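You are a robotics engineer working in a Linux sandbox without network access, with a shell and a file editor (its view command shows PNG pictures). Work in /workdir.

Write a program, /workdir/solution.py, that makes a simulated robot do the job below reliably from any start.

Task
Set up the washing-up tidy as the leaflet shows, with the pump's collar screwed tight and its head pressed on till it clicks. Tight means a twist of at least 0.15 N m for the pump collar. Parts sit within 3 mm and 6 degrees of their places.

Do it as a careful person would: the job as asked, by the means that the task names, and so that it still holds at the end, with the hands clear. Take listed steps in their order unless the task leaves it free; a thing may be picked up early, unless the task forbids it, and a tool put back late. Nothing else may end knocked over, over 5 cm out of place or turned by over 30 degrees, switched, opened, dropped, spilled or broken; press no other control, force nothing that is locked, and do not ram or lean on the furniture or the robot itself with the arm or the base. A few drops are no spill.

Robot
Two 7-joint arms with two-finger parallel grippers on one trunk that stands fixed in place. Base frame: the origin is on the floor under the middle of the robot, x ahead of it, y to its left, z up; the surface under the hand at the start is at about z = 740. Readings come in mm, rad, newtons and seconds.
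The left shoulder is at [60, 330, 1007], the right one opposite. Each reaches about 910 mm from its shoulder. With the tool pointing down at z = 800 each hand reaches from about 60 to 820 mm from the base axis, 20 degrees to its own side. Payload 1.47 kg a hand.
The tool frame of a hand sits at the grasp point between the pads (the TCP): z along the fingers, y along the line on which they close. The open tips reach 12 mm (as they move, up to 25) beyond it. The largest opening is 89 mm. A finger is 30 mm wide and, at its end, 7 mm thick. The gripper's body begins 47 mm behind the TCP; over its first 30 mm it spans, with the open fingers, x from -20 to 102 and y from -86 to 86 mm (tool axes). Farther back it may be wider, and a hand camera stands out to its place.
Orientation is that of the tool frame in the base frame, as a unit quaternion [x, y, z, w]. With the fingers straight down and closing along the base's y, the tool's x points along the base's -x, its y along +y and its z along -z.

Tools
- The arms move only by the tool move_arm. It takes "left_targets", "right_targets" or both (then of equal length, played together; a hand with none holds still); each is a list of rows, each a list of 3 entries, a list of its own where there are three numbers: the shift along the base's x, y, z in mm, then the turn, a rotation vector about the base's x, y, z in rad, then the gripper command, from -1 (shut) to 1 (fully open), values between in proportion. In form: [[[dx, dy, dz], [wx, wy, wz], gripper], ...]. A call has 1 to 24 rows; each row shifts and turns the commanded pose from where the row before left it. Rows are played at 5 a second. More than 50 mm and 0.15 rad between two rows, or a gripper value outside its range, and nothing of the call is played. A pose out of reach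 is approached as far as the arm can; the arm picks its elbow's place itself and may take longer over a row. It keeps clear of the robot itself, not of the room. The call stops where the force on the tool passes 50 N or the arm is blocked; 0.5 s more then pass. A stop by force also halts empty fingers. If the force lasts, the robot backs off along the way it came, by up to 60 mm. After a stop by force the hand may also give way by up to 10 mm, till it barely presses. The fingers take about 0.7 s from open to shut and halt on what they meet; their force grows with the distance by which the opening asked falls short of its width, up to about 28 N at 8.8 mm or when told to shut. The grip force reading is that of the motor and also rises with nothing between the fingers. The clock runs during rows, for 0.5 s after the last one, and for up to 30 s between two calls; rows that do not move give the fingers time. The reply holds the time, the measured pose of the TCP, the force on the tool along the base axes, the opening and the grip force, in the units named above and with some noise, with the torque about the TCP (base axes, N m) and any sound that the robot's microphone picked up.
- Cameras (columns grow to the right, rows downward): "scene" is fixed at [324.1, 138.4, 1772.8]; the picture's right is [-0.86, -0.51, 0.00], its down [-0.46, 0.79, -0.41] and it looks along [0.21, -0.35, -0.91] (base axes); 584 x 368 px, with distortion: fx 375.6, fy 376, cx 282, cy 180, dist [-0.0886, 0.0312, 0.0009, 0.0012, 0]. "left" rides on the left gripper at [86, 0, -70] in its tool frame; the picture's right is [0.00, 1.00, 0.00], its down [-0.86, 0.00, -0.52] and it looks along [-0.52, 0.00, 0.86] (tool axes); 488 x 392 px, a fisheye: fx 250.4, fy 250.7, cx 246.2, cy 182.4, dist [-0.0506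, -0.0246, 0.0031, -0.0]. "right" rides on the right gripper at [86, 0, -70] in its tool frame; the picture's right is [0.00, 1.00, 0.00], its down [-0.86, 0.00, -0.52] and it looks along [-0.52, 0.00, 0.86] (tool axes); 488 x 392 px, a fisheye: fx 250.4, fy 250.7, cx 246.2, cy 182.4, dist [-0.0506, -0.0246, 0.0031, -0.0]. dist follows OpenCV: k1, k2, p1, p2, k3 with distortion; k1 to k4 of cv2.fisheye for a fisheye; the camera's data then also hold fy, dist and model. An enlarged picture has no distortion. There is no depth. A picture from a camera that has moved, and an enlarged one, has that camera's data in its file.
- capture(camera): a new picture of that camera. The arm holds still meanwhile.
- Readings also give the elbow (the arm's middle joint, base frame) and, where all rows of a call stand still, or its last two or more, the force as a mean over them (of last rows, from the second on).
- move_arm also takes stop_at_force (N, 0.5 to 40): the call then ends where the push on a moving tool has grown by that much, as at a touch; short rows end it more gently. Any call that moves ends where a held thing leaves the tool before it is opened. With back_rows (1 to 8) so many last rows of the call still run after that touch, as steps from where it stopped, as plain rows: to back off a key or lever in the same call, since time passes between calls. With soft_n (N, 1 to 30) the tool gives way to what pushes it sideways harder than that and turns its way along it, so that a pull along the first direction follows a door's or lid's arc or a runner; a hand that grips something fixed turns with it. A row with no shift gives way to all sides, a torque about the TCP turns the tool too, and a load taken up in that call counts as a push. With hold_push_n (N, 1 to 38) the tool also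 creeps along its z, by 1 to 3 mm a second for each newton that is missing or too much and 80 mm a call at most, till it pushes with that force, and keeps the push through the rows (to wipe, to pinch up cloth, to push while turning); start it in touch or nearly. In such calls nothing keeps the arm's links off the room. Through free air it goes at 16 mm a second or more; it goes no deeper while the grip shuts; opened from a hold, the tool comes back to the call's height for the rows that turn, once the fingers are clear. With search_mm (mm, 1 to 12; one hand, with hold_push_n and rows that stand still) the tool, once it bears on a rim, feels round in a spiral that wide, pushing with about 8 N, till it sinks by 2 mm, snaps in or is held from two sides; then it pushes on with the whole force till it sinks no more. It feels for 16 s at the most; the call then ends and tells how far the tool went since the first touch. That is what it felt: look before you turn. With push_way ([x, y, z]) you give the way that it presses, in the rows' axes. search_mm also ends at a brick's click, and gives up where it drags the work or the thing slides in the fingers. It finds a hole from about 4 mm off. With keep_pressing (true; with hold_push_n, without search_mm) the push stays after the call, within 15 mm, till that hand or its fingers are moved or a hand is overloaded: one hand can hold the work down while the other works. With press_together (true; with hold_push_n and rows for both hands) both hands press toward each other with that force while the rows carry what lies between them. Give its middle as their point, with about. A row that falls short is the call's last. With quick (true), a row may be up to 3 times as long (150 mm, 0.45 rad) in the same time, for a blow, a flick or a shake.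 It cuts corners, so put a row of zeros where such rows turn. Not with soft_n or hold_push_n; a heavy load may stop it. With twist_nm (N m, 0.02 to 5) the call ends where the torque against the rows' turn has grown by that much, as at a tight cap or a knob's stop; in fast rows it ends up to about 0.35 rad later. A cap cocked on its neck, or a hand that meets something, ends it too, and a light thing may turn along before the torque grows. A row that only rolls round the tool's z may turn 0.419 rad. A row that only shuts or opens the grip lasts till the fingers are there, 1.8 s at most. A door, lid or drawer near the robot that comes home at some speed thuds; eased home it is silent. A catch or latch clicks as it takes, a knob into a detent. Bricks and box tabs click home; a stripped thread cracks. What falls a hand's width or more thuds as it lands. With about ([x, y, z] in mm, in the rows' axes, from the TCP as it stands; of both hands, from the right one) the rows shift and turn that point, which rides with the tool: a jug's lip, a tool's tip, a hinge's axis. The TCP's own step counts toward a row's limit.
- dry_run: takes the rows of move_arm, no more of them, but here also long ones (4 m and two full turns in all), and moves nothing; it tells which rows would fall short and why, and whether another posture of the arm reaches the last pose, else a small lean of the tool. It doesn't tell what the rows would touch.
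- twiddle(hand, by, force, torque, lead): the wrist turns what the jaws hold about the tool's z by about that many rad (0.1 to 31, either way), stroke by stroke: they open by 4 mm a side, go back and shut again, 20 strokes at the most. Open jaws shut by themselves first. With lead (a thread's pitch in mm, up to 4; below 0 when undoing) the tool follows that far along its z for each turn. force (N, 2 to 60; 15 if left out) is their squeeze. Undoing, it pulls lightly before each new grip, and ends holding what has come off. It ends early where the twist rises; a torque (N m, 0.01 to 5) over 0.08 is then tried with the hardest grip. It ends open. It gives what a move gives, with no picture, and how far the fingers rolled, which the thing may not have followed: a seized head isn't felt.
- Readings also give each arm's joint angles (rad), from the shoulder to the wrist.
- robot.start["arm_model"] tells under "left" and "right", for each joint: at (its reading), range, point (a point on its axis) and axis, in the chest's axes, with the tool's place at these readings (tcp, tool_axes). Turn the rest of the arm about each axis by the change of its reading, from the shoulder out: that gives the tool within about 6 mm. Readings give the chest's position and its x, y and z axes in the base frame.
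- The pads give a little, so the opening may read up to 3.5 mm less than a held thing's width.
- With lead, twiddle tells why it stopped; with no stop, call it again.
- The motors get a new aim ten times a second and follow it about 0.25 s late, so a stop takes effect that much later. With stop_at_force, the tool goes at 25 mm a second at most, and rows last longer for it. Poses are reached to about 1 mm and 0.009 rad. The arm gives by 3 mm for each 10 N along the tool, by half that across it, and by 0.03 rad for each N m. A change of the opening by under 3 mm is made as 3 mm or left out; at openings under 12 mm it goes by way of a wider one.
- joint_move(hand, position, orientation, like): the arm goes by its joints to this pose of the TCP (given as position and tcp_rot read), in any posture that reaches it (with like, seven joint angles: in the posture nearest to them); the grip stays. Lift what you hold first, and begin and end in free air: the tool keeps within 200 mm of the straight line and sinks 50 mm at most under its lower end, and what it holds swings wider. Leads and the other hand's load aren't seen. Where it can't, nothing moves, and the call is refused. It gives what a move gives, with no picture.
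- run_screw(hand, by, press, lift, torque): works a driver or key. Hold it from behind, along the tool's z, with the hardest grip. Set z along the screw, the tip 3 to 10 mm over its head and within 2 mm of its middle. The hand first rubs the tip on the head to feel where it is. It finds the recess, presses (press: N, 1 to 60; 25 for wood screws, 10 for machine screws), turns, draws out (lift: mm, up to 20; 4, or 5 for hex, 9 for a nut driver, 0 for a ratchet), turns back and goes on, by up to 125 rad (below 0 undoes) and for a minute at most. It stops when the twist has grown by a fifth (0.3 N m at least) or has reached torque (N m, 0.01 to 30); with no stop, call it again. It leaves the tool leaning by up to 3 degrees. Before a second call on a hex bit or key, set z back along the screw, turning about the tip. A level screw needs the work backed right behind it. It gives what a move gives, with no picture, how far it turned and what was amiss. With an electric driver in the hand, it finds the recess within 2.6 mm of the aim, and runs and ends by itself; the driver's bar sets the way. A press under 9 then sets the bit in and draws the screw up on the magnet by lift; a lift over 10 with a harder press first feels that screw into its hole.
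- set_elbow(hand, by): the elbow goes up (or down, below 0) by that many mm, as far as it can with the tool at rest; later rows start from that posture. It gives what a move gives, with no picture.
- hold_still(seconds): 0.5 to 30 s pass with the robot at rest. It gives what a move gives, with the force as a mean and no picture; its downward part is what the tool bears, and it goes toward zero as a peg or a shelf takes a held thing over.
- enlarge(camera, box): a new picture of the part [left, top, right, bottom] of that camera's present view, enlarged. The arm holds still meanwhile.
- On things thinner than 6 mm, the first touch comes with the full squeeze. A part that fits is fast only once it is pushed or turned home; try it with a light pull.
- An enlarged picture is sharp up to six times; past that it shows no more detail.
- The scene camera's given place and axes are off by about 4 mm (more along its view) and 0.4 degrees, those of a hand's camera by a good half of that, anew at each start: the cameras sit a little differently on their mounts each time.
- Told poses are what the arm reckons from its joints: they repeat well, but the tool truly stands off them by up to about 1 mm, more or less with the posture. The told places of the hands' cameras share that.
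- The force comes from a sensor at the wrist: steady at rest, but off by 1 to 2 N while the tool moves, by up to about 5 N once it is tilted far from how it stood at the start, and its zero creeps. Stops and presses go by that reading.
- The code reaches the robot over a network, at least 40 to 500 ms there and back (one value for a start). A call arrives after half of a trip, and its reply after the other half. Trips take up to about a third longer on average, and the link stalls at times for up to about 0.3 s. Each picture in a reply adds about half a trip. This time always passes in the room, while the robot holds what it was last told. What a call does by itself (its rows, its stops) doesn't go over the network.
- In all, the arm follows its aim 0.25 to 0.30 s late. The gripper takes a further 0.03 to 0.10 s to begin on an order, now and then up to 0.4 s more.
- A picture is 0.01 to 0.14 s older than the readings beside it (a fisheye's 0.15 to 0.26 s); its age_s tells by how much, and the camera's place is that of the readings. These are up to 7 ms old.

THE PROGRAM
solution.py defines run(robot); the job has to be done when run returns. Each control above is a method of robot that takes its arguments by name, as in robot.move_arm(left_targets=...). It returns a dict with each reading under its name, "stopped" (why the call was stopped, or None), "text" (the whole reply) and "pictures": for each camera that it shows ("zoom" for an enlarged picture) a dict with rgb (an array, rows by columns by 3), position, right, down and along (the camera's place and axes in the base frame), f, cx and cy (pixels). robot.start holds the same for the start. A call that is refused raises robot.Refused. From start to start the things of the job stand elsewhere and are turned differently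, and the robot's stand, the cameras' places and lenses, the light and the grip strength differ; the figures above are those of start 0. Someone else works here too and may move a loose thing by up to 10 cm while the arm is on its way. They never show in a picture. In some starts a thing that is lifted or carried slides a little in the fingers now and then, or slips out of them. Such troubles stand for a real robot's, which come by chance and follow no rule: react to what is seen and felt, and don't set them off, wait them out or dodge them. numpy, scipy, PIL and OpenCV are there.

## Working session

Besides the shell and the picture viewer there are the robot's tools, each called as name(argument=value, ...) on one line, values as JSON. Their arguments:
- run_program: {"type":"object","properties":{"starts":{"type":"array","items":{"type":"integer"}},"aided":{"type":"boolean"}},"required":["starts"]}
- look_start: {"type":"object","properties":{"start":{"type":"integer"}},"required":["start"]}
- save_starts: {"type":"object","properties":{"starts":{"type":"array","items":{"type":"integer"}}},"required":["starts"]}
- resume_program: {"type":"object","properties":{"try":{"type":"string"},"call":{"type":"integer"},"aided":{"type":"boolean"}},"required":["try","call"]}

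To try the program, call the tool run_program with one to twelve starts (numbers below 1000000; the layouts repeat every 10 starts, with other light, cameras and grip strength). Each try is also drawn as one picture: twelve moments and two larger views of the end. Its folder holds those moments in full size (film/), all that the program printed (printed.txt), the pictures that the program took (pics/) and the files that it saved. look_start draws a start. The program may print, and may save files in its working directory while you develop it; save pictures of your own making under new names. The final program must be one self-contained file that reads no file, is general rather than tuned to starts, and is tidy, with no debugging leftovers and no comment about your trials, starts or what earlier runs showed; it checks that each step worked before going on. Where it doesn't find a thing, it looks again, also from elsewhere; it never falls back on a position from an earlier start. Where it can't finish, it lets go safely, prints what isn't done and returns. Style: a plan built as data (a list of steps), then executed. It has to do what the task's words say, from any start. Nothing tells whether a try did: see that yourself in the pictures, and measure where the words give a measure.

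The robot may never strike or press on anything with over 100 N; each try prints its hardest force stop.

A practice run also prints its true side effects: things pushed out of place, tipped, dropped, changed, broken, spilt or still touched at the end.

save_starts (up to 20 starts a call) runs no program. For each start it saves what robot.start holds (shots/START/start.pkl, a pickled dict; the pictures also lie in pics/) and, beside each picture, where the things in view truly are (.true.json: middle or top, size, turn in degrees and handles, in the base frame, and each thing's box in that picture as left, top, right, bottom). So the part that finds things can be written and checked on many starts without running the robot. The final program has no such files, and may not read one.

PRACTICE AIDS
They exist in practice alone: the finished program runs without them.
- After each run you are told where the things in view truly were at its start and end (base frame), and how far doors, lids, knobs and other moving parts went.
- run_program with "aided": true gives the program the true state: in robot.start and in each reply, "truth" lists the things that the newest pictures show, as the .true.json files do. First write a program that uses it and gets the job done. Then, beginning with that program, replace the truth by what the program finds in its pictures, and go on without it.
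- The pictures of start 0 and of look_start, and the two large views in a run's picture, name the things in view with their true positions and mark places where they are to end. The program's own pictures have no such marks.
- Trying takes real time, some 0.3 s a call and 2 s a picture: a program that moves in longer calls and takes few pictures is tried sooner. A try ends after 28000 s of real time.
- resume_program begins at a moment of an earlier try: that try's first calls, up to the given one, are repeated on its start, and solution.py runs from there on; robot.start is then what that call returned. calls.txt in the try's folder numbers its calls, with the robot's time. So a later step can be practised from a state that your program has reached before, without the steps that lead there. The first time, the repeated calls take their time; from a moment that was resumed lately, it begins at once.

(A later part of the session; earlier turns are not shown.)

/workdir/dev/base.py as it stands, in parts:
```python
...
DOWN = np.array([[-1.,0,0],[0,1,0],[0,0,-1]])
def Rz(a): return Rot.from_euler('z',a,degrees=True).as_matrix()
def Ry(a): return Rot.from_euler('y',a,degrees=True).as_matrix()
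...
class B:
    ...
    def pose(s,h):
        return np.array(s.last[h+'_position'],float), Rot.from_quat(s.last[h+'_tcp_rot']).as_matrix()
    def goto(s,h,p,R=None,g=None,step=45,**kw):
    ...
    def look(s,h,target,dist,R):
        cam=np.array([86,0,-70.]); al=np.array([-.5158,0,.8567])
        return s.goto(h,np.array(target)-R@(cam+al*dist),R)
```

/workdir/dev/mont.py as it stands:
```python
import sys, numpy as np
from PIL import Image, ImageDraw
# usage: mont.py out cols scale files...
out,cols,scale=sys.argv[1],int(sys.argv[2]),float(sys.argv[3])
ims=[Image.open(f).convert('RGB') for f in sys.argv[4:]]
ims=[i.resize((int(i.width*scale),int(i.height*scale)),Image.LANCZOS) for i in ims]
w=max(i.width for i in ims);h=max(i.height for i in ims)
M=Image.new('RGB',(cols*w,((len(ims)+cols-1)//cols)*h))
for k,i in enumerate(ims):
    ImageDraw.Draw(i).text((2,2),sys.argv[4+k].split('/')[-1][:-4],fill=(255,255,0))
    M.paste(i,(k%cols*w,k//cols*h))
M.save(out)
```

View /workdir/pics/m.png

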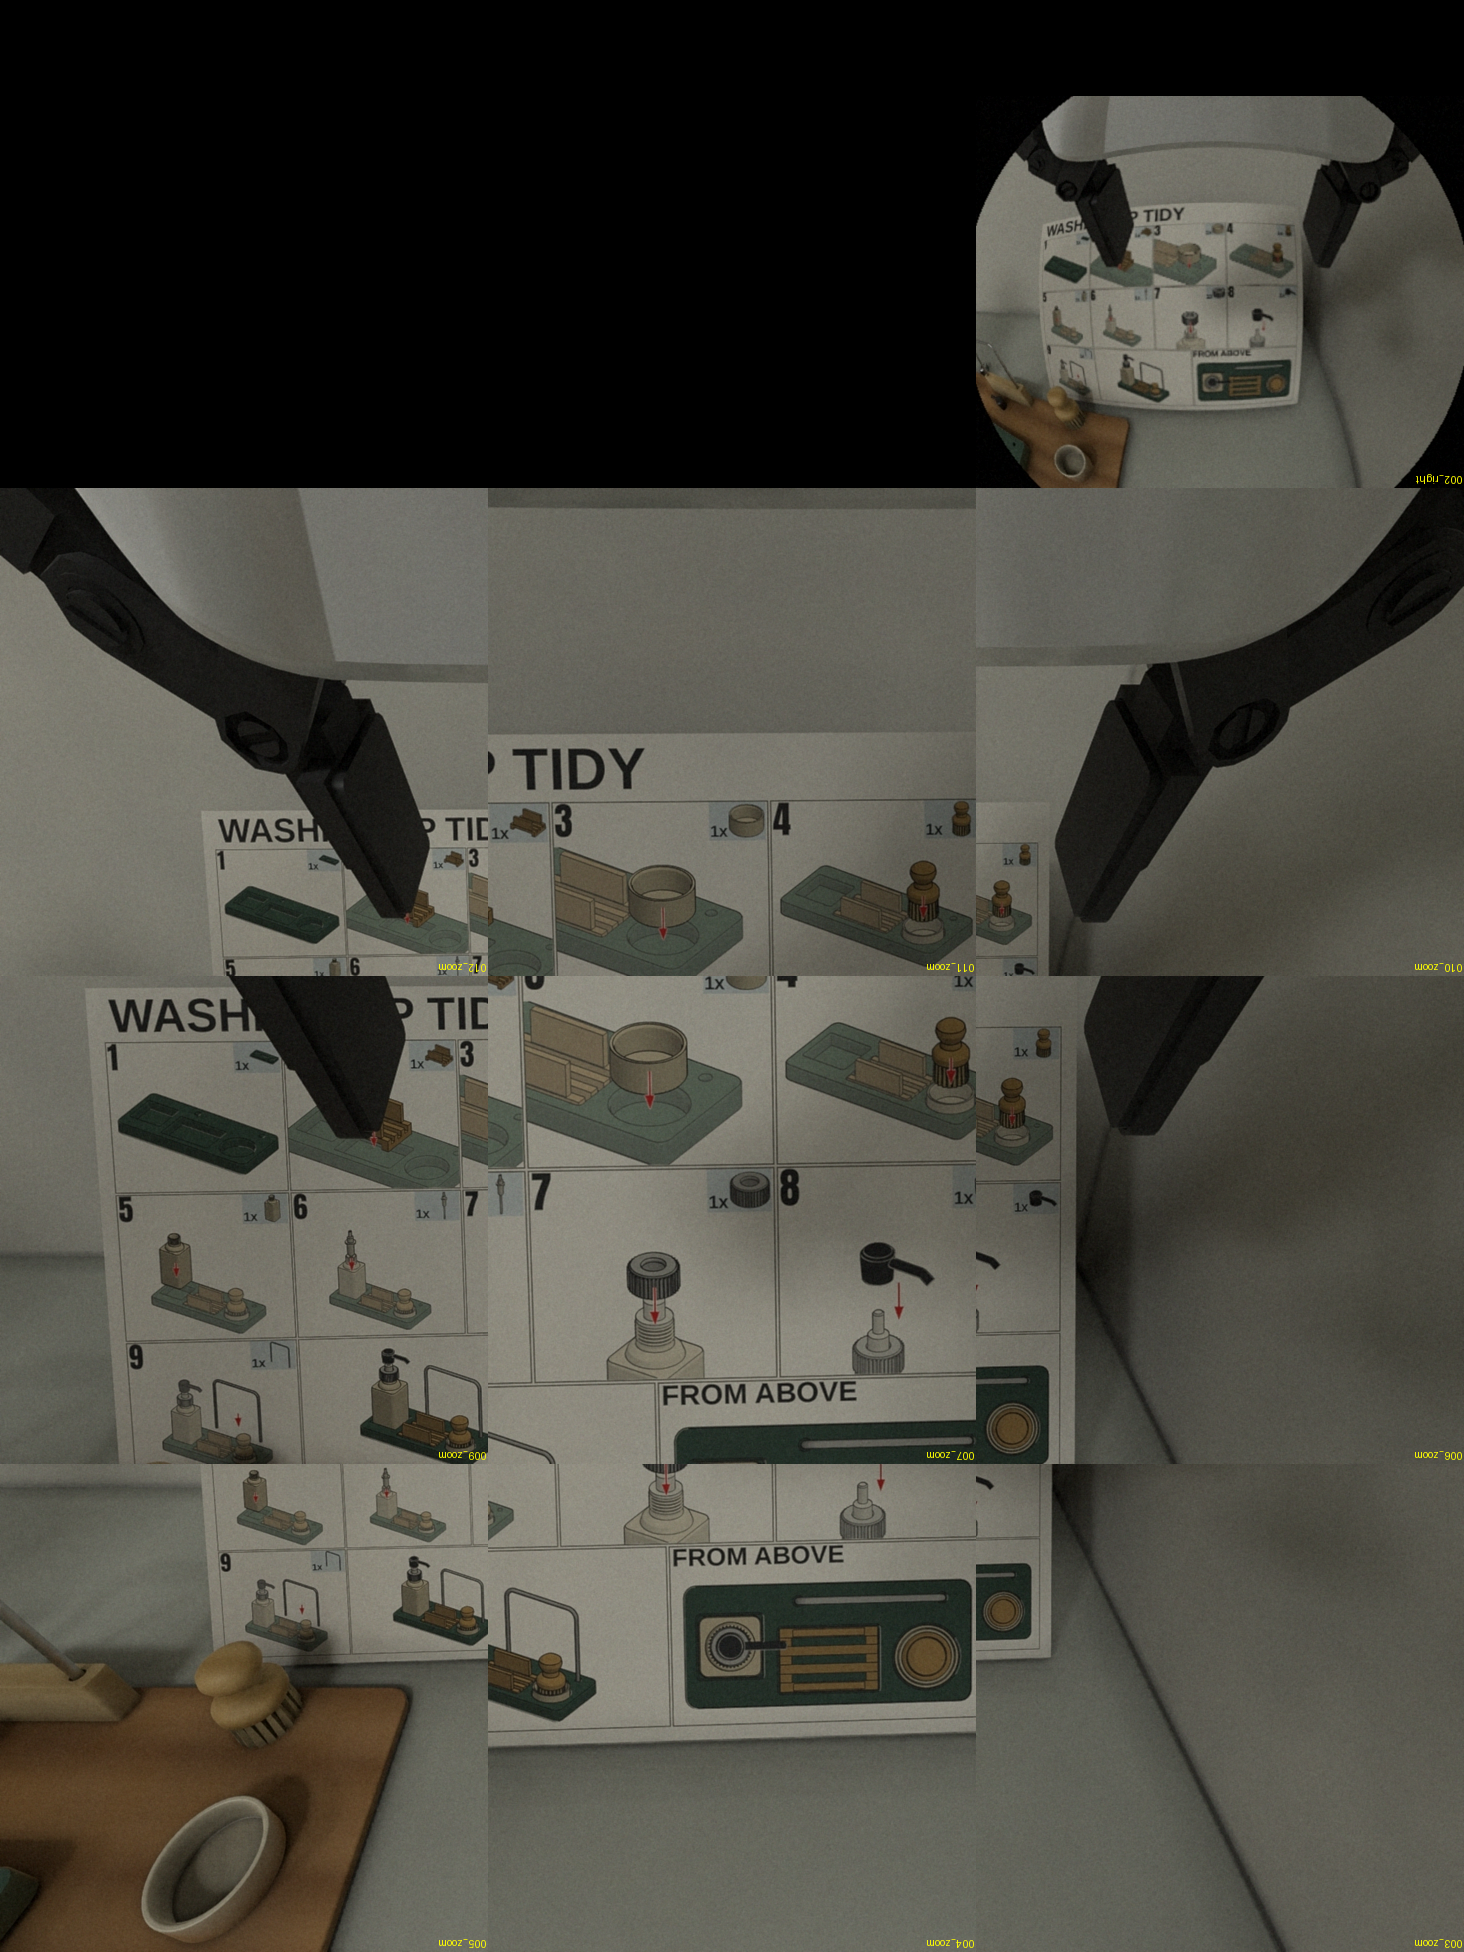

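```bash
cd /workdir; cat >> dev/base.py <<'EOF'
def proj_fish(c,P):
    d=np.array(P,float)-np.array(c['position']); x,y,z=d@np.array(c['right']),d@np.array(c['down']),d@np.array(c['along'])
    r=np.hypot(x,y); th=np.arctan2(r,z); k=c['dist']; td=th*(1+k[0]*th**2+k[1]*th**4+k[2]*th**6+k[3]*th**8)
    return np.array([c['f']*td*x/r+c['cx'],c['fy']*td*y/r+c['cy']])
def zoom(b,h,P,half):
    p,R=b.pose(h); c=dict(b.r.start['pictures'][h])
    c['position']=p+R@np.array([86,0,-70.]); c['right']=R@np.array([0,1.,0]); c['down']=R@np.array([-.8567,0,-.5158]); c['along']=R@np.array([-.5158,0,.8567])
    u=proj_fish(c,P); d=np.linalg.norm(np.array(P)-c['position']); s=250*half/d
    r=b.r.enlarge(camera=h,box=[int(u[0]-s),int(u[1]-s),int(u[0]+s),int(u[1]+s)])
    print(r['text'],r['pictures']['zoom']['f'],r['pictures']['zoom']['rgb'].shape)
    return r
EOF
cat dev/base.py > solution.py; cat >> solution.py <<'EOF'
def run(robot):
    b=B(robot)
    T={t['name']:np.array(t['centre']) for t in robot.start['truth']}
    R=Ry(-35)@DOWN
    b.look('right',[820,-310,900],330,R)
    for P in ([850,-265,930],[790,-290,790],[790,-420,790]):
        zoom(b,'right',P,65)
    for n,half in (('sponge cradle',60),('brush dish',45),('palm brush',50)):
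        for ang in (31,0):
            b.look('right',T[n],270 if ang==31 else 290,Ry(ang)@DOWN)
            zoom(b,'right',T[n],half)
    b.look('right',T['tidy tray']+[0,-50,0],300,Ry(31)@DOWN); zoom(b,'right',T['tidy tray']+[0,-60,0],75)
    b.look('right',T['tidy tray']+[0,50,0],300,Ry(31)@DOWN); zoom(b,'right',T['tidy tray']+[0,60,0],75)
    b.goto('right',[400,-300,1050],DOWN)
    for n,half in (('square flask',75),('pump barrel',80),('cloth rail',100),('pump collar',30),('pump head',45)):
        for ang in (31,-10):
            if ang<0 and 'collar' in n: ang=10
            b.look('left',T[n],330 if ang==31 else 380,Ry(ang)@DOWN)
            zoom(b,'left',T[n],half)
EOF
```

```text
(no output)
```

run_program(starts=[1], aided=true)

```text
start 1: the program ran to its end; ended at 47 s after 41 calls; force stops 0; side effects: none; picture: runs/004_start1/film.png
truly, at the start (base frame, mm): sponge cradle middle [492.0, -235.0, 771.0], turned 97.0 degrees; brush dish middle [616.0, -205.0, 763.0], turned -90.0 degrees; palm brush middle [698.0, -176.0, 786.0], turned -84.0 degrees; square flask middle [585.0, 205.0, 810.0], turned -5.0 degrees; pump barrel middle [651.0, 195.0, 823.0], turned -90.0 degrees; cloth rail middle [704.0, 0.0, 823.0], turned -90.0 degrees; pump collar middle [742.0, 175.0, 749.0], turned 40.0 degrees; pump head middle [672.0, 29.0, 761.0], turned 88.0 degrees; tidy tray middle [561.0, 10.0, 762.0], turned -90.0 degrees; tidy parts board middle [586.0, 10.0, 767.0], turned -90.0 degrees
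truly, at the end (base frame, mm): sponge cradle middle [492.0, -235.0, 771.0], turned 97.0 degrees; brush dish middle [616.0, -205.0, 763.0], turned -90.0 degrees; palm brush middle [698.0, -176.0, 786.0], turned -84.0 degrees; square flask middle [585.0, 205.0, 810.0], turned -5.0 degrees; pump barrel middle [651.0, 195.0, 823.0], turned -90.0 degrees; cloth rail middle [704.0, 0.0, 823.0], turned -90.0 degrees; pump collar middle [742.0, 175.0, 749.0], turned 40.0 degrees; pump head middle [672.0, 29.0, 761.0], turned 88.0 degrees; tidy tray middle [561.0, 10.0, 762.0], turned -90.0 degrees; tidy parts board middle [586.0, 10.0, 767.0], turned -90.0 degrees
x and cy of its own 1251.4 (488, 488, 3)
goto right [ 634.4 -176.   964.4] err [-0.7 -0.3 -0.5] 0.2 [0.332, 0.429, -0.089, 1.48, 0.038, 1.234, -2.904] []
5.54 times; it has an f, cx and cy of its own 1388.0 (488, 488, 3)
goto right [598.4 -40.  957.7] err [ 10.7 -41.    2.2] 9.6 [0.367, 1.037, -0.007, 0.456, 0.15, 1.997, -2.74] []
3.45 times; it has an f, cx and cy of its own 863.0 (488, 488, 3)
goto right [598.4  60.  957.7] err [   8.6 -138.3    2.1] 9.4 [0.372, 1.016, -0.007, 0.496, 0.15, 1.979, -2.738] []
2.82 times; it has an f, cx and cy of its own 705.9 (488, 488, 3)
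goto right [ 400 -300 1050] err [0.3 1.1 0.5] 0.4 [0.176, -0.469, -0.068, 2.246, -0.03, 1.365, -3.028] []
goto left [ 622.4  205.  1035.7] err [-32.6  -7.4   3.2] 5.4 [0.269, 0.927, -0.29, 0.429, 0.312, 2.243, -2.967] []
4.12 times; it has an f, cx and cy of its own 1030.6 (488, 488, 3)
goto left [ 432.3  205.  1042.6] err [-0.4  0.7 -0.7] 0.1 [0.421, -0.428, -0.054, 2.285, -0.094, 1.122, -2.74] []
4.78 times; it has an f, cx and cy of its own 1196.0 (488, 488, 3)
goto left [ 688.4  195.  1048.7] err [-74.1   3.2  -2.3] 11.8 [0.222, 0.932, -0.108, 0.375, 0.164, 2.164, -2.932] []
3.81 times; it has an f, cx and cy of its own 953.4 (488, 488, 3)
goto left [ 498.3  195.  1055.6] err [-0.8 -0.4 -0.3] 0.3 [0.429, -0.208, -0.093, 2.054, -0.089, 1.127, -2.772] []
4.48 times; it has an f, cx and cy of its own 1123.0 (488, 488, 3)
goto left [ 741.4    0.  1048.7] err [-120.5   96.8    4.6] 20.4 [0.372, 0.935, -0.047, 0.353, 0.112, 2.025, -2.754] []
2.92 times; it has an f, cx and cy of its own 732.2 (488, 488, 3)
goto left [ 551.3    0.  1055.6] err [-0.1  0.8 -0.7] 0.3 [0.599, 0.278, 0.035, 1.478, -0.113, 1.25, -2.484] []
3.49 times; it has an f, cx and cy of its own 874.4 (488, 488, 3)
goto left [779.4 175.  974.7] err [-134.5 -102.6   47.6] 24.2 [0.389, 0.965, 0.031, 0.403, 0.021, 1.883, -2.731] []
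7.27 times; it has an f, cx and cy of its own 1820.5 (488, 488, 3)
goto left [ 678.   175.  1019.8] err [-20.5 -56.9  -1.3] 1.9 [0.312, 1.019, 0.045, 0.312, 0.012, 1.943, -2.796] []
7.27 times; it has an f, cx and cy of its own 1820.5 (488, 488, 3)
goto left [709.4  29.  986.7] err [-52.7  89.3  31.7] 23.1 [0.316, 1.061, 0.044, 0.23, 0.012, 1.979, -2.794] []
6.93 times; it has an f, cx and cy of its own 1736.4 (488, 488, 3)
goto left [519.3  29.  993.6] err [-0.6 -0.3 -0.5] 0.5 [0.461, 0.148, 0.168, 1.826, -0.145, 1.038, -2.459] []
7.27 times; it has an f, cx and cy of its own 1820.5 (488, 488, 3)
```

```bash
cd /workdir; ls runs/004_start1/pics/*zoom.png | wc -l; python3 dev/mont.py pics/m.png 4 1 $(ls runs/004_start1/pics/*zoom.png | head -11); python3 dev/mont.py pics/m2.png 4 1 $(ls runs/004_start1/pics/*zoom.png | tail -10); python3 -c "
from PIL import Image
for n in ('m','m2'): Image.open('/workdir/pics/%s.png'%n).rotate(180).point(lambda v:min(255,int(v*1.5))).save('/workdir/pics/%s.png'%n)"; head -20 runs/004_start1/printed.txt
```

```text
21
goto right [ 629.  -310.  1025.9] err [-0.6  0.5  0.1] 0.3 [1.115, -0.126, -1.065, 2.192, -0.305, 0.41, -2.883] []
4.90 times; it has an f, cx and cy of its own 1226.5 (488, 488, 3)
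4.63 times; it has an f, cx and cy of its own 1159.1 (488, 488, 3)
4.37 times; it has an f, cx and cy of its own 1093.2 (488, 488, 3)
goto right [ 529.4 -235.   936.7] err [ 0.6  0.1 -0.7] 0.2 [0.305, 0.532, -0.204, 1.405, 0.159, 1.758, -3.053] []
4.19 times; it has an f, cx and cy of its own 1049.4 (488, 488, 3)
goto right [ 428.4 -235.   949.4] err [ 0.3 -0.1  0.8] 0.3 [0.417, -0.283, -0.154, 2.379, -0.051, 1.042, -2.841] []
4.54 times; it has an f, cx and cy of its own 1136.3 (488, 488, 3)
goto right [ 653.4 -205.   928.7] err [-26.   -4.2   2.1] 3.6 [0.192, 1.131, -0.117, 0.374, 0.188, 2.11, -2.964] []
5.71 times; it has an f, cx and cy of its own 1429.3 (488, 488, 3)
goto right [ 552.4 -205.   941.4] err [-0.6  0.3  1.3] 0.1 [0.346, 0.148, -0.101, 1.934, 0.016, 1.059, -2.906] []
6.21 times; it has an f, cx and cy of its own 1555.2 (488, 488, 3)
goto right [ 735.4 -176.   951.7] err [-76.8 -12.8  -4.4] 13.1 [0.22, 1.009, -0.059, 0.538, 0.115, 1.902, -2.939] []
5.00 times; it has an f, cx and cy of its own 1251.4 (488, 488, 3)
goto right [ 634.4 -176.   964.4] err [-0.7 -0.3 -0.5] 0.2 [0.332, 0.429, -0.089, 1.48, 0.038, 1.234, -2.904] []
5.54 times; it has an f, cx and cy of its own 1388.0 (488, 488, 3)
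goto right [598.4 -40.  957.7] err [ 10.7 -41.    2.2] 9.6 [0.367, 1.037, -0.007, 0.456, 0.15, 1.997, -2.74] []
3.45 times; it has an f, cx and cy of its own 863.0 (488, 488, 3)
goto right [598.4  60.  957.7] err [   8.6 -138.3    2.1] 9.4 [0.372, 1.016, -0.007, 0.496, 0.15, 1.979, -2.738] []
2.82 times; it has an f, cx and cy of its own 705.9 (488, 488, 3)
```

View /workdir/pics/m.png

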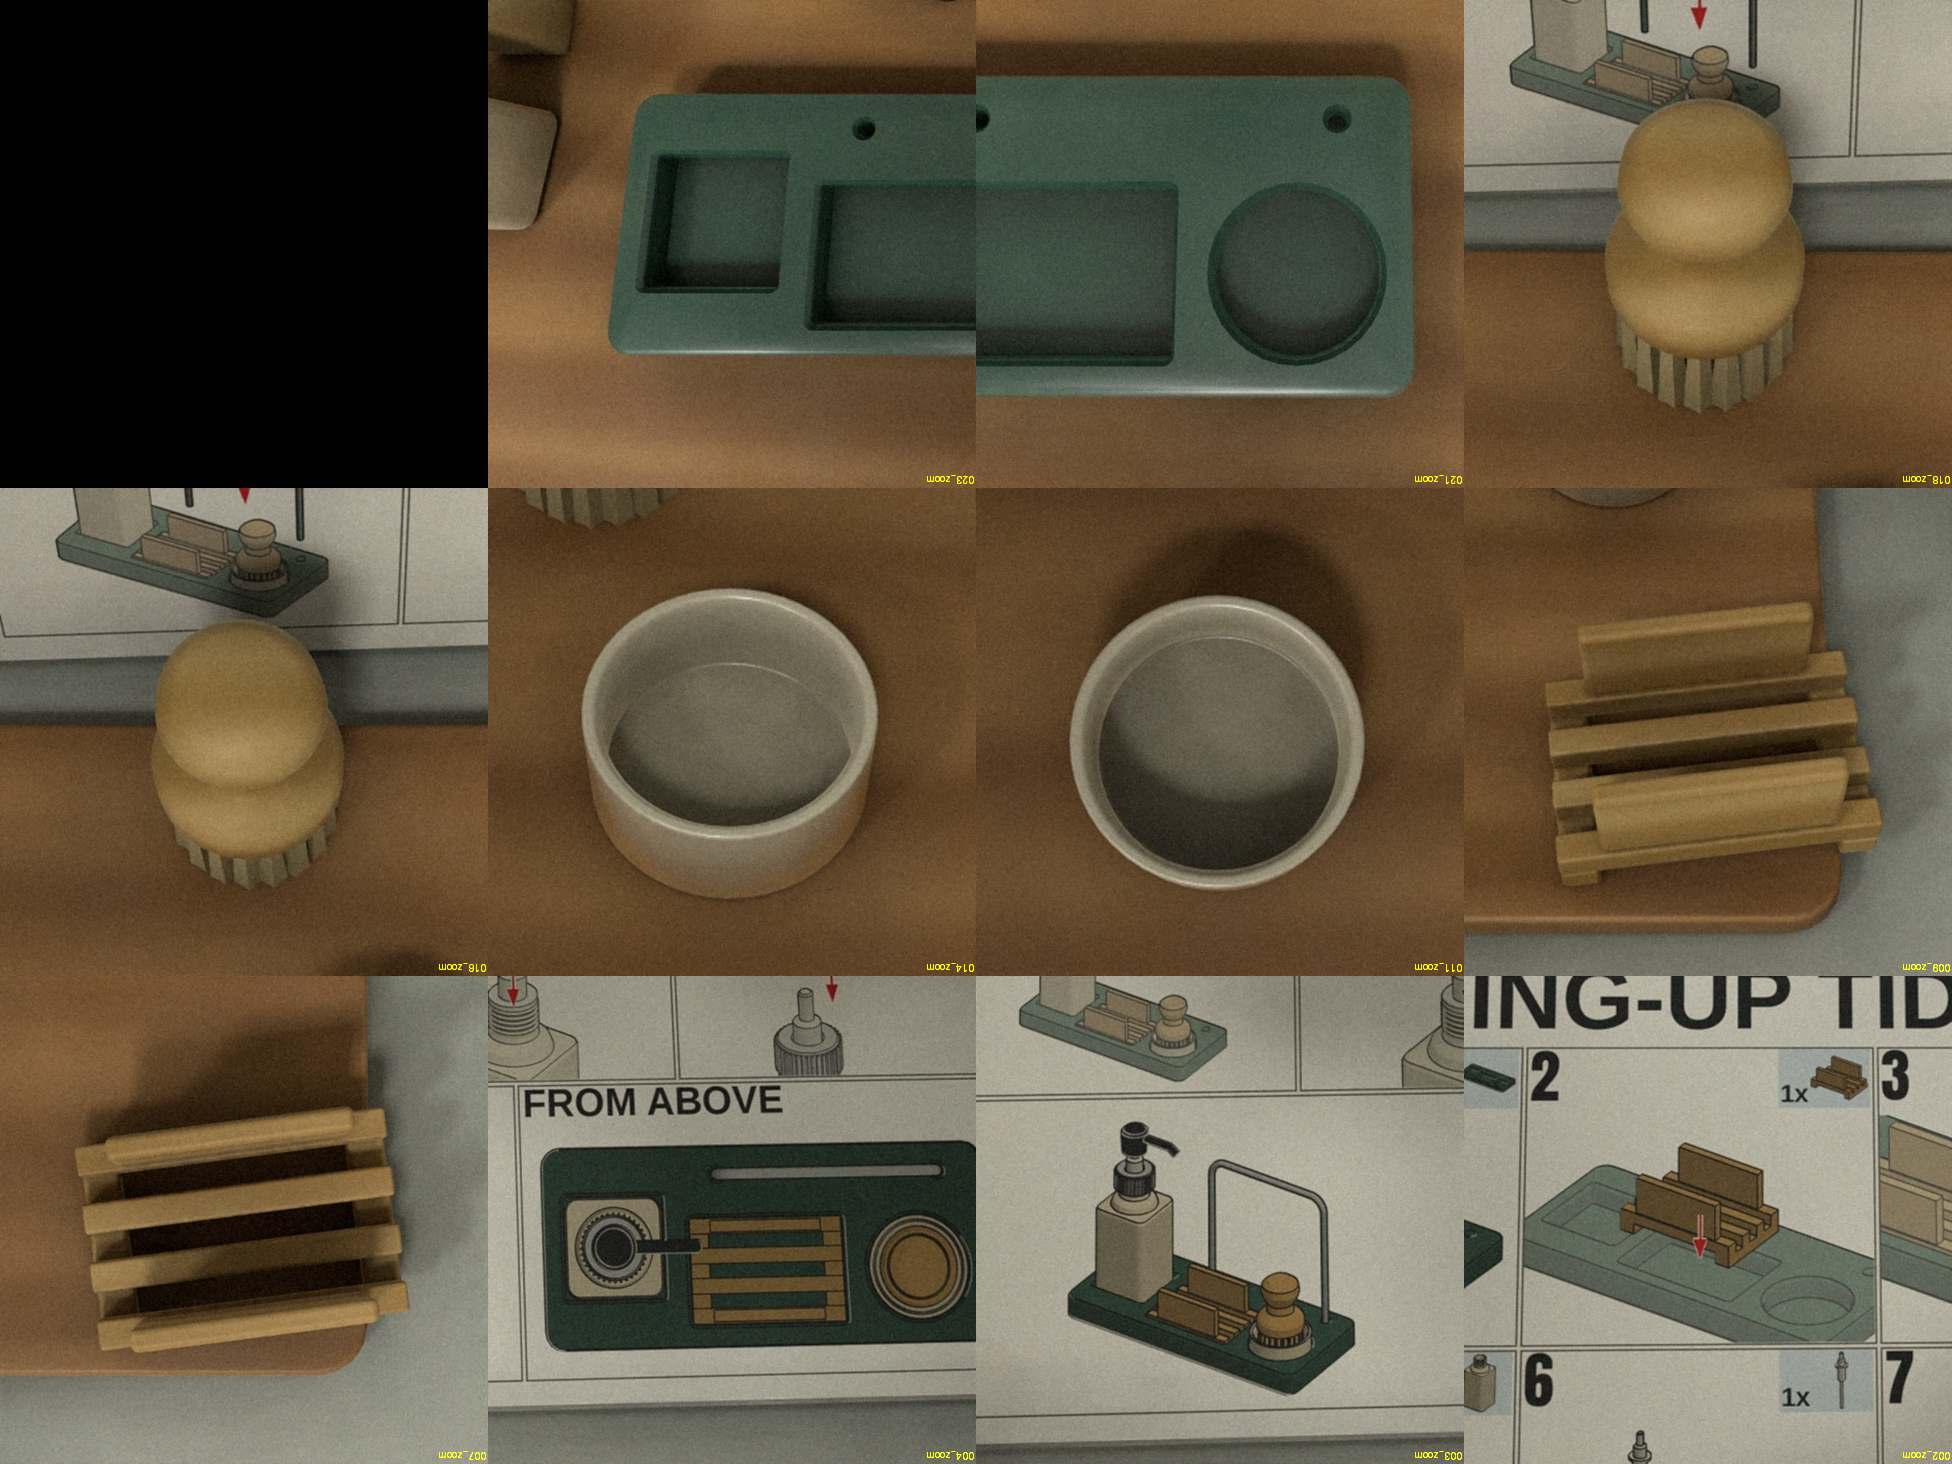

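View /workdir/pics/m2.png

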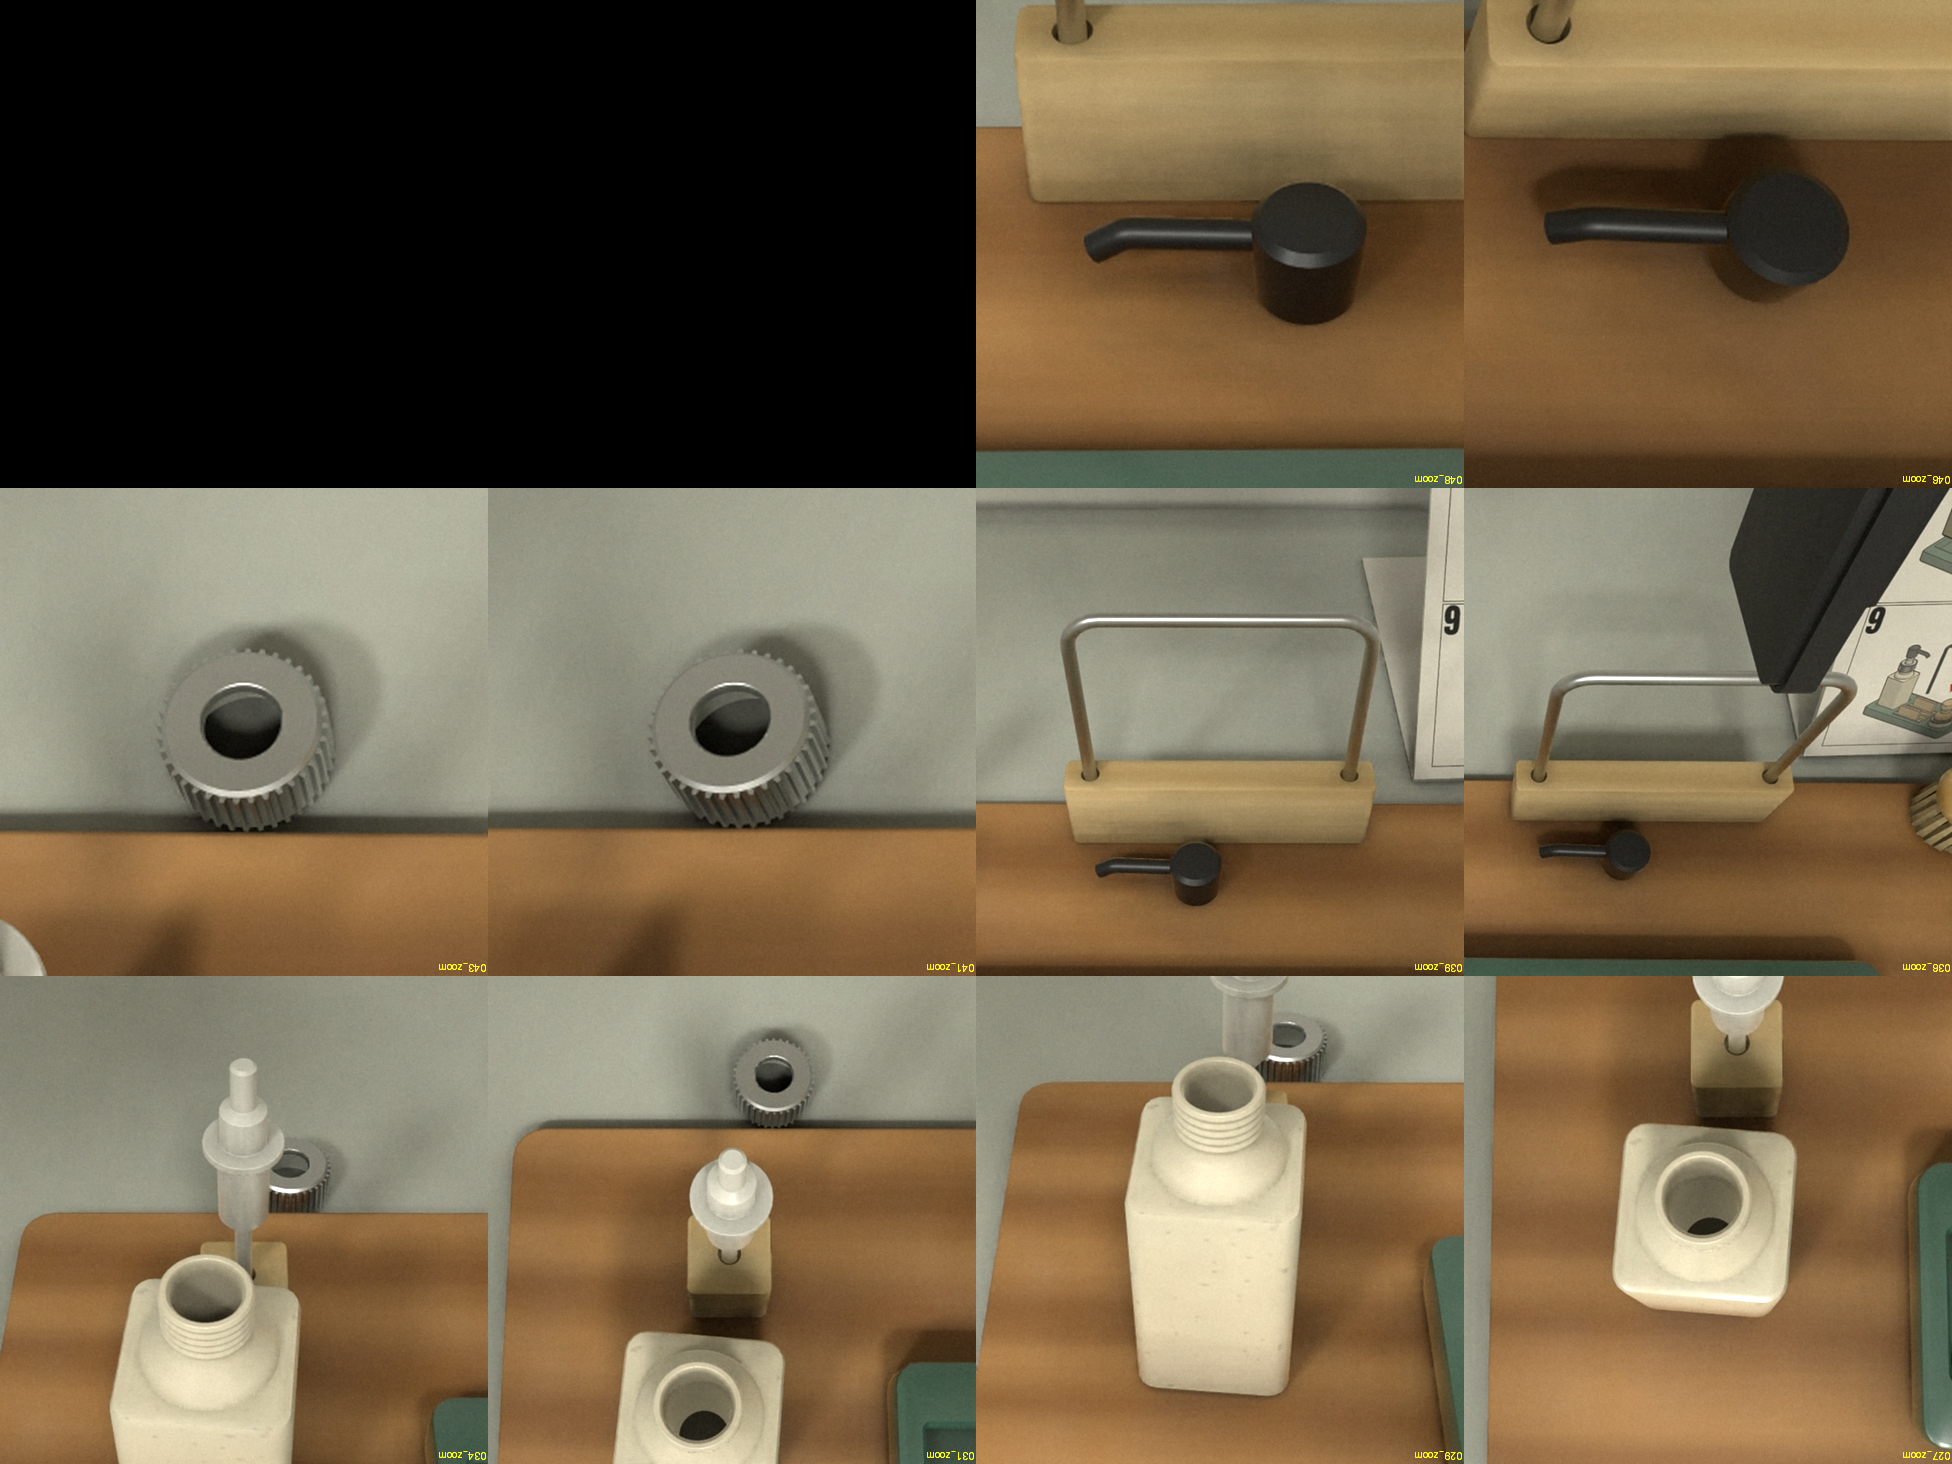

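save_starts(starts=[10,11,12,13,14,15,16,17,18,19])

```text
shots/10: start.pkl, pics/000_scene.true.json, pics/000_right.true.json, pics/000_left.true.json
shots/11: start.pkl, pics/000_scene.true.json, pics/000_right.true.json, pics/000_left.true.json
shots/12: start.pkl, pics/000_scene.true.json, pics/000_right.true.json, pics/000_left.true.json
shots/13: start.pkl, pics/000_scene.true.json, pics/000_right.true.json, pics/000_left.true.json
shots/14: start.pkl, pics/000_scene.true.json, pics/000_right.true.json, pics/000_left.true.json
shots/15: start.pkl, pics/000_scene.true.json, pics/000_right.true.json, pics/000_left.true.json
shots/16: start.pkl, pics/000_scene.true.json, pics/000_right.true.json, pics/000_left.true.json
shots/17: start.pkl, pics/000_scene.true.json, pics/000_right.true.json, pics/000_left.true.json
shots/18: start.pkl, pics/000_scene.true.json, pics/000_right.true.json, pics/000_left.true.json
shots/19: start.pkl, pics/000_scene.true.json, pics/000_right.true.json, pics/000_left.true.json
```

```bash
cd /workdir; cat > t2.py <<'EOF'
import json, pickle, numpy as np
def tr(s):
    th={}
    for c in ('scene','left','right'):
        for t in json.load(open(f'shots/{s}/pics/000_{c}.true.json'))['things']:
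            th[t['name']]=t
    return th
for s in range(10):
    a,b=tr(s),tr(s+10)
    st=pickle.load(open(f'shots/{s+10}/start.pkl','rb'))
    print(s, st['left_position'], st['right_position'], st['pictures']['scene']['position'],st['pictures']['left']['f'], [(n,a[n]['centre'],b[n]['centre']) for n in a if n in b and a[n]['centre']!=b[n]['centre']], [(n,b[n]['centre'],b[n].get('size'),b[n].get('yaw')) for n in b if n not in a or 'leaflet' in n])
EOF
python3 t2.py
cat dev/base.py > solution.py; cat >> solution.py <<'EOF'
def run(robot):
    b=B(robot)
    T={t['name']:np.array(t['centre']) for t in robot.start['truth']}
    def tilt(P,h,ang):
        d=np.array(P[:2])-[60,330 if h=='left' else -330]; az=np.degrees(np.arctan2(d[1],d[0]))
        return Rz(az)@Ry(-ang)@DOWN
    P=T['palm brush']
    b.goto('right',[450,-300,1050],DOWN)
    b.look('right',P,280,Rz(35)@Ry(-10)@DOWN); zoom(b,'right',P,65)
    b.look('right',P,300,Rz(-5)@Ry(-10)@DOWN); zoom(b,'right',P,65)
    b.goto('right',[500,-400,1000],Rz(30)@Ry(-20)@DOWN)
    b.look('right',P,260,Rz(60)@Ry(-25)@DOWN); zoom(b,'right',P,65)
    r=robot.capture(camera='right')
    print([t for t in r['truth'] if 'leaflet' in t['name']])
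EOF
```

```text
0 [400.9, 539.1, 1072.4] [405.3, -222.8, 1101.2] [ 308.3 -570.5 1782.7] 250.4 [] [('red tape gun', [390.0, 644.0, 769.0], [307.0, 125.0, 58.0], 10.0)]
1 [461.4, 177.0, 1033.8] [368.7, -132.0, 1083.1] [ 325.4 -317.8 1795.8] 250.4 [] []
2 [456.7, 72.0, 1012.0] [383.6, -259.7, 1059.7] [ 241.7  109.1 1855.9] 250.4 [] []
3 [408.3, 217.3, 1090.5] [424.5, -184.0, 1023.0] [ 314.4  149.  1787.4] 250.4 [] []
4 [414.3, 205.8, 1017.3] [405.8, -222.8, 1041.6] [ 270.2  691.5 1373.1] 250.4 [] []
5 [376.2, 110.5, 1097.4] [415.3, -205.1, 1054.8] [-106.9  997.5 1800.5] 250.4 [('sponge cradle', [481.0, -46.0, 767.0], [481.0, -45.0, 767.0]), ('pump head', [876.0, -22.0, 751.0], [876.0, -21.0, 751.0])] [('tidy parts board', [636.0, -90.0, 767.0], [560.0, 270.0, 54.0], -90.0)]
6 [387.8, 252.5, 1066.2] [445.3, -125.4, 1027.0] [ 275.    38.8 1806.6] 250.4 [] []
7 [361.6, 150.6, 1114.6] [396.0, -239.1, 1075.2] [ 262.6  -17.6 1872.2] 250.4 [] []
8 [378.5, 99.4, 1086.7] [373.1, -273.5, 1069.3] [  18.5  665.8 2214.1] 250.4 [] []
9 [326.8, 628.5, 1063.4] [377.4, -104.4, 1082.7] [-170.7  738.2 2041.2] 250.4 [] []
```

run_program(starts=[0,2,8], aided=true)

```text
start 0: the program ran to its end; ended at 11 s after 9 calls; force stops 0; side effects: none; picture: runs/006_start0/film.png
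truly, at the start (base frame, mm): sponge cradle middle [460.0, -304.0, 771.0], turned 124.0 degrees; brush dish middle [616.0, -305.0, 763.0], turned -90.0 degrees; palm brush middle [766.0, -261.0, 773.0], turned -93.0 degrees; square flask middle [546.0, 151.0, 810.0], turned -166.0 degrees; pump barrel middle [651.0, 95.0, 823.0], turned -90.0 degrees; cloth rail middle [704.0, -100.0, 823.0], turned -90.0 degrees; pump collar middle [803.0, -93.0, 749.0], turned -58.0 degrees; pump head middle [748.0, 75.0, 751.0], turned -24.0 degrees; tidy tray middle [561.0, -90.0, 762.0], turned -90.0 degrees; tidy parts board middle [586.0, -90.0, 767.0], turned -90.0 degrees
truly, at the end (base frame, mm): sponge cradle middle [460.0, -304.0, 771.0], turned 124.0 degrees; brush dish middle [616.0, -305.0, 763.0], turned -90.0 degrees; palm brush middle [766.0, -261.0, 773.0], turned -93.0 degrees; square flask middle [546.0, 151.0, 810.0], turned -166.0 degrees; pump barrel middle [651.0, 95.0, 823.0], turned -90.0 degrees; cloth rail middle [704.0, -100.0, 823.0], turned -90.0 degrees; pump collar middle [803.0, -93.0, 749.0], turned -58.0 degrees; pump head middle [748.0, 75.0, 751.0], turned -24.0 degrees; tidy tray middle [561.0, -90.0, 762.0], turned -90.0 degrees; tidy leaflet middle [883.0, -353.0, 873.0], turned -90.0 degrees; tidy parts board middle [586.0, -90.0, 767.0], turned -90.0 degrees
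goto right [ 450 -300 1050] err [-0.6 -0.9 -0.1] 0.2 [1.347, -0.646, -0.96, 2.079, -0.517, 1.485, -2.595] []
goto right [ 694.7 -310.9  930.1] err [-12.1   2.8   6.3] 1.5 [2.295, -1.503, -1.22, 1.497, -1.545, 1.758, -3.061] []
4.17 times; it has an f, cx and cy of its own 1044.3 (488, 488, 3)
goto right [ 666.2 -252.3  945.2] err [-0.1 -1.4 -0.6] 0.7 [2.37, -1.44, -1.248, 1.573, -1.573, 1.785, -2.236] []
4.31 times; it has an f, cx and cy of its own 1079.6 (488, 488, 3)
goto right [ 500 -400 1000] err [ 0.3 -0.2  0.4] 0.6 [1.66, -1.731, -0.92, 2.204, -1.377, 1.843, -2.953] []
goto right [ 711.9 -354.7  891.1] err [-173.1  -37.4   89. ] 24.4 [1.862, -1.913, -0.859, 2.115, -1.564, 1.979, -3.061] []
6.38 times; it has an f, cx and cy of its own 1598.4 (488, 488, 3)
[{'name': 'tidy leaflet', 'centre': [883.0, -353.0, 873.0], 'size': [420.0, 193.0, 265.0], 'yaw': -90.0, 'tilt': 0, 'foot_top_z': [740.0, 1005.0]}]

start 2: the program ran to its end; ended at 12 s after 9 calls; force stops 0; side effects: none; picture: runs/006_start2/film.png
truly, at the start (base frame, mm): sponge cradle middle [466.0, -341.0, 771.0], turned -111.0 degrees; brush dish middle [601.0, -260.0, 763.0], turned 168.0 degrees; palm brush middle [768.0, -261.0, 779.0], turned -13.0 degrees; square flask middle [561.0, 264.0, 766.0], turned -159.0 degrees; pump barrel middle [651.0, 95.0, 823.0], turned -90.0 degrees; cloth rail middle [704.0, -100.0, 823.0], turned -90.0 degrees; pump collar middle [688.0, -201.0, 759.0], turned 108.0 degrees; pump head middle [666.0, -62.0, 761.0], turned -90.0 degrees; tidy tray middle [561.0, -90.0, 762.0], turned -90.0 degrees; tidy parts board middle [586.0, -90.0, 767.0], turned -90.0 degrees
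truly, at the end (base frame, mm): sponge cradle middle [466.0, -341.0, 771.0], turned -111.0 degrees; brush dish middle [601.0, -260.0, 763.0], turned 168.0 degrees; palm brush middle [768.0, -261.0, 779.0], turned -13.0 degrees; square flask middle [561.0, 264.0, 766.0], turned -159.0 degrees; pump barrel middle [651.0, 95.0, 823.0], turned -90.0 degrees; cloth rail middle [704.0, -100.0, 823.0], turned -90.0 degrees; pump collar middle [688.0, -201.0, 759.0], turned 108.0 degrees; pump head middle [666.0, -62.0, 761.0], turned -90.0 degrees; tidy leaflet middle [877.0, -368.0, 873.0], turned -89.0 degrees; tidy parts board middle [586.0, -90.0, 767.0], turned -90.0 degrees; tidy tray middle [561.0, -90.0, 762.0], turned -90.0 degrees
goto right [ 450 -300 1050] err [-0.1 -0.1  0.7] 0.4 [-1.178, -0.625, 0.953, 2.075, 0.497, 1.478, 2.768] []
goto right [ 696.7 -310.9  936.1] err [0.4 0.7 0.1] 0.5 [-2.477, -0.686, 2.211, 1.477, 0.717, 1.162, 2.14] []
3.99 times; it has an f, cx and cy of its own 998.5 (488, 488, 3)
goto right [ 668.2 -252.3  951.2] err [ 0.1 -1.2 -0.9] 0.5 [-2.117, -0.689, 1.969, 1.628, 0.693, 1.098, 2.955] []
4.31 times; it has an f, cx and cy of its own 1078.2 (488, 488, 3)
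goto right [ 500 -400 1000] err [1.2 1.2 0.8] 0.3 [-1.182, -0.414, 0.819, 2.281, 0.681, 1.026, 1.911] []
goto right [ 713.9 -354.7  897.1] err [ 0.2  0.7 -0.2] 0.2 [-0.771, 0.752, 0.834, 1.538, -0.171, 0.871, 2.053] []
3.68 times; it has an f, cx and cy of its own 921.9 (488, 488, 3)
[{'name': 'tidy leaflet', 'centre': [877.0, -368.0, 873.0], 'size': [420.0, 193.0, 265.0], 'yaw': -89.0, 'tilt': 0, 'foot_top_z': [740.0, 1005.0]}]

start 8: the program ran to its end; ended at 9 s after 9 calls; force stops 0; side effects: none; picture: runs/006_start8/film.png
truly, at the start (base frame, mm): sponge cradle middle [489.0, -425.0, 766.0], turned -47.0 degrees; brush dish middle [718.0, -357.0, 763.0], turned 129.0 degrees; palm brush middle [765.0, -246.0, 778.0], turned -94.0 degrees; square flask middle [576.0, 22.0, 810.0], turned -85.0 degrees; pump barrel middle [651.0, 45.0, 823.0], turned -90.0 degrees; cloth rail middle [704.0, -150.0, 823.0], turned -90.0 degrees; pump collar middle [746.0, 65.0, 749.0], turned -171.0 degrees; pump head middle [663.0, -200.0, 761.0], turned 109.0 degrees; red tape gun middle [390.0, 594.0, 769.0], turned 10.0 degrees; tidy tray middle [561.0, -140.0, 762.0], turned -90.0 degrees; brown carton right top flap middle [448.0, 815.0, 744.0], turned to -0.0 degrees (shut 90.0, open 0.0); tidy parts board middle [586.0, -140.0, 767.0], turned -90.0 degrees; brown carton back top flap middle [452.0, 845.0, 751.0], turned to 0.0 degrees (shut 90.0, open 0.0); brown carton right wall middle [366.0, 815.0, 744.0], turned to 2.0 degrees (shut 90.0, open 0.0); brown carton back wall middle [366.0, 845.0, 751.0], turned to 178.0 degrees (shut 90.0, open 0.0); carton leaflet middle [754.0, 860.0, 873.0], turned -90.0 degrees
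truly, at the end (base frame, mm): sponge cradle middle [489.0, -425.0, 766.0], turned -47.0 degrees; brush dish middle [718.0, -357.0, 763.0], turned 129.0 degrees; palm brush middle [765.0, -246.0, 778.0], turned -94.0 degrees; square flask middle [576.0, 22.0, 810.0], turned -85.0 degrees; pump barrel middle [651.0, 45.0, 823.0], turned -90.0 degrees; cloth rail middle [704.0, -150.0, 823.0], turned -90.0 degrees; pump collar middle [746.0, 65.0, 749.0], turned -171.0 degrees; pump head middle [663.0, -200.0, 761.0], turned 109.0 degrees; red tape gun middle [390.0, 594.0, 769.0], turned 10.0 degrees; tidy tray middle [561.0, -140.0, 762.0], turned -90.0 degrees; tidy parts board middle [586.0, -140.0, 767.0], turned -90.0 degrees; tidy leaflet middle [873.0, -398.0, 873.0], turned -90.0 degrees; brown carton right top flap middle [448.0, 815.0, 744.0], turned to -0.0 degrees (shut 90.0, open 0.0); brown carton back top flap middle [452.0, 845.0, 751.0], turned to 0.0 degrees (shut 90.0, open 0.0); brown carton right wall middle [366.0, 815.0, 744.0], turned to 2.0 degrees (shut 90.0, open 0.0); brown carton back wall middle [366.0, 845.0, 751.0], turned to 178.0 degrees (shut 90.0, open 0.0)
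truly, parts that move: brown carton right top flap turns from 90 (shut) to 0 (open) degrees: -0 at the start, -0 to -0 on the way, -0 at the end; brown carton back top flap turns from 90 (shut) to 0 (open) degrees: 0 at the start, 0 to 0 on the way, 0 at the end; brown carton right wall turns from 90 (shut) to 0 (open) degrees: 2 at the start, 2 to 2 on the way, 2 at the end; brown carton back wall turns from 90 (shut) to 0 (open) degrees: 178 at the start, 178 to 178 on the way, 178 at the end
goto right [ 450 -300 1050] err [ 0.1 -0.4  0.2] 0.2 [1.339, -0.635, -0.956, 2.077, -0.506, 1.48, -2.604] []
goto right [ 693.7 -295.9  935.1] err [-6.6 -0.8  2. ] 1.0 [2.337, -1.524, -1.196, 1.475, -1.576, 1.777, -3.061] []
4.10 times; it has an f, cx and cy of its own 1025.8 (488, 488, 3)
goto right [ 665.2 -237.3  950.2] err [-0.7 -0.   0.3] 0.1 [2.414, -1.447, -1.225, 1.559, -1.59, 1.813, -2.22] []
4.35 times; it has an f, cx and cy of its own 1090.4 (488, 488, 3)
goto right [ 500 -400 1000] err [ 0.9  0.3 -0.1] 0.4 [1.681, -1.761, -0.904, 2.199, -1.391, 1.871, -2.944] []
goto right [ 710.9 -339.7  896.1] err [-166.2  -46.9   82.4] 24.1 [1.874, -1.897, -0.876, 2.096, -1.56, 1.962, -3.063] []
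6.30 times; it has an f, cx and cy of its own 1578.0 (488, 488, 3)
[{'name': 'tidy leaflet', 'centre': [873.0, -398.0, 873.0], 'size': [420.0, 193.0, 265.0], 'yaw': -90.0, 'tilt': 0, 'foot_top_z': [740.0, 1005.0]}]
```

```bash
cd /workdir; ls runs; python3 dev/mont.py pics/m.png 4 0.9 $(for r in runs/00[567]*; do ls $r/pics/*zoom.png; ls $r/pics/*right.png | tail -1; done);  python3 -c "
from PIL import Image
for n in ('m',): Image.open('/workdir/pics/%s.png'%n).rotate(180).point(lambda v:min(255,int(v*1.5))).save('/workdir/pics/%s.png'%n)"
```

```text
002_start0
003_start1
004_start1
006_start0
006_start2
006_start8
```

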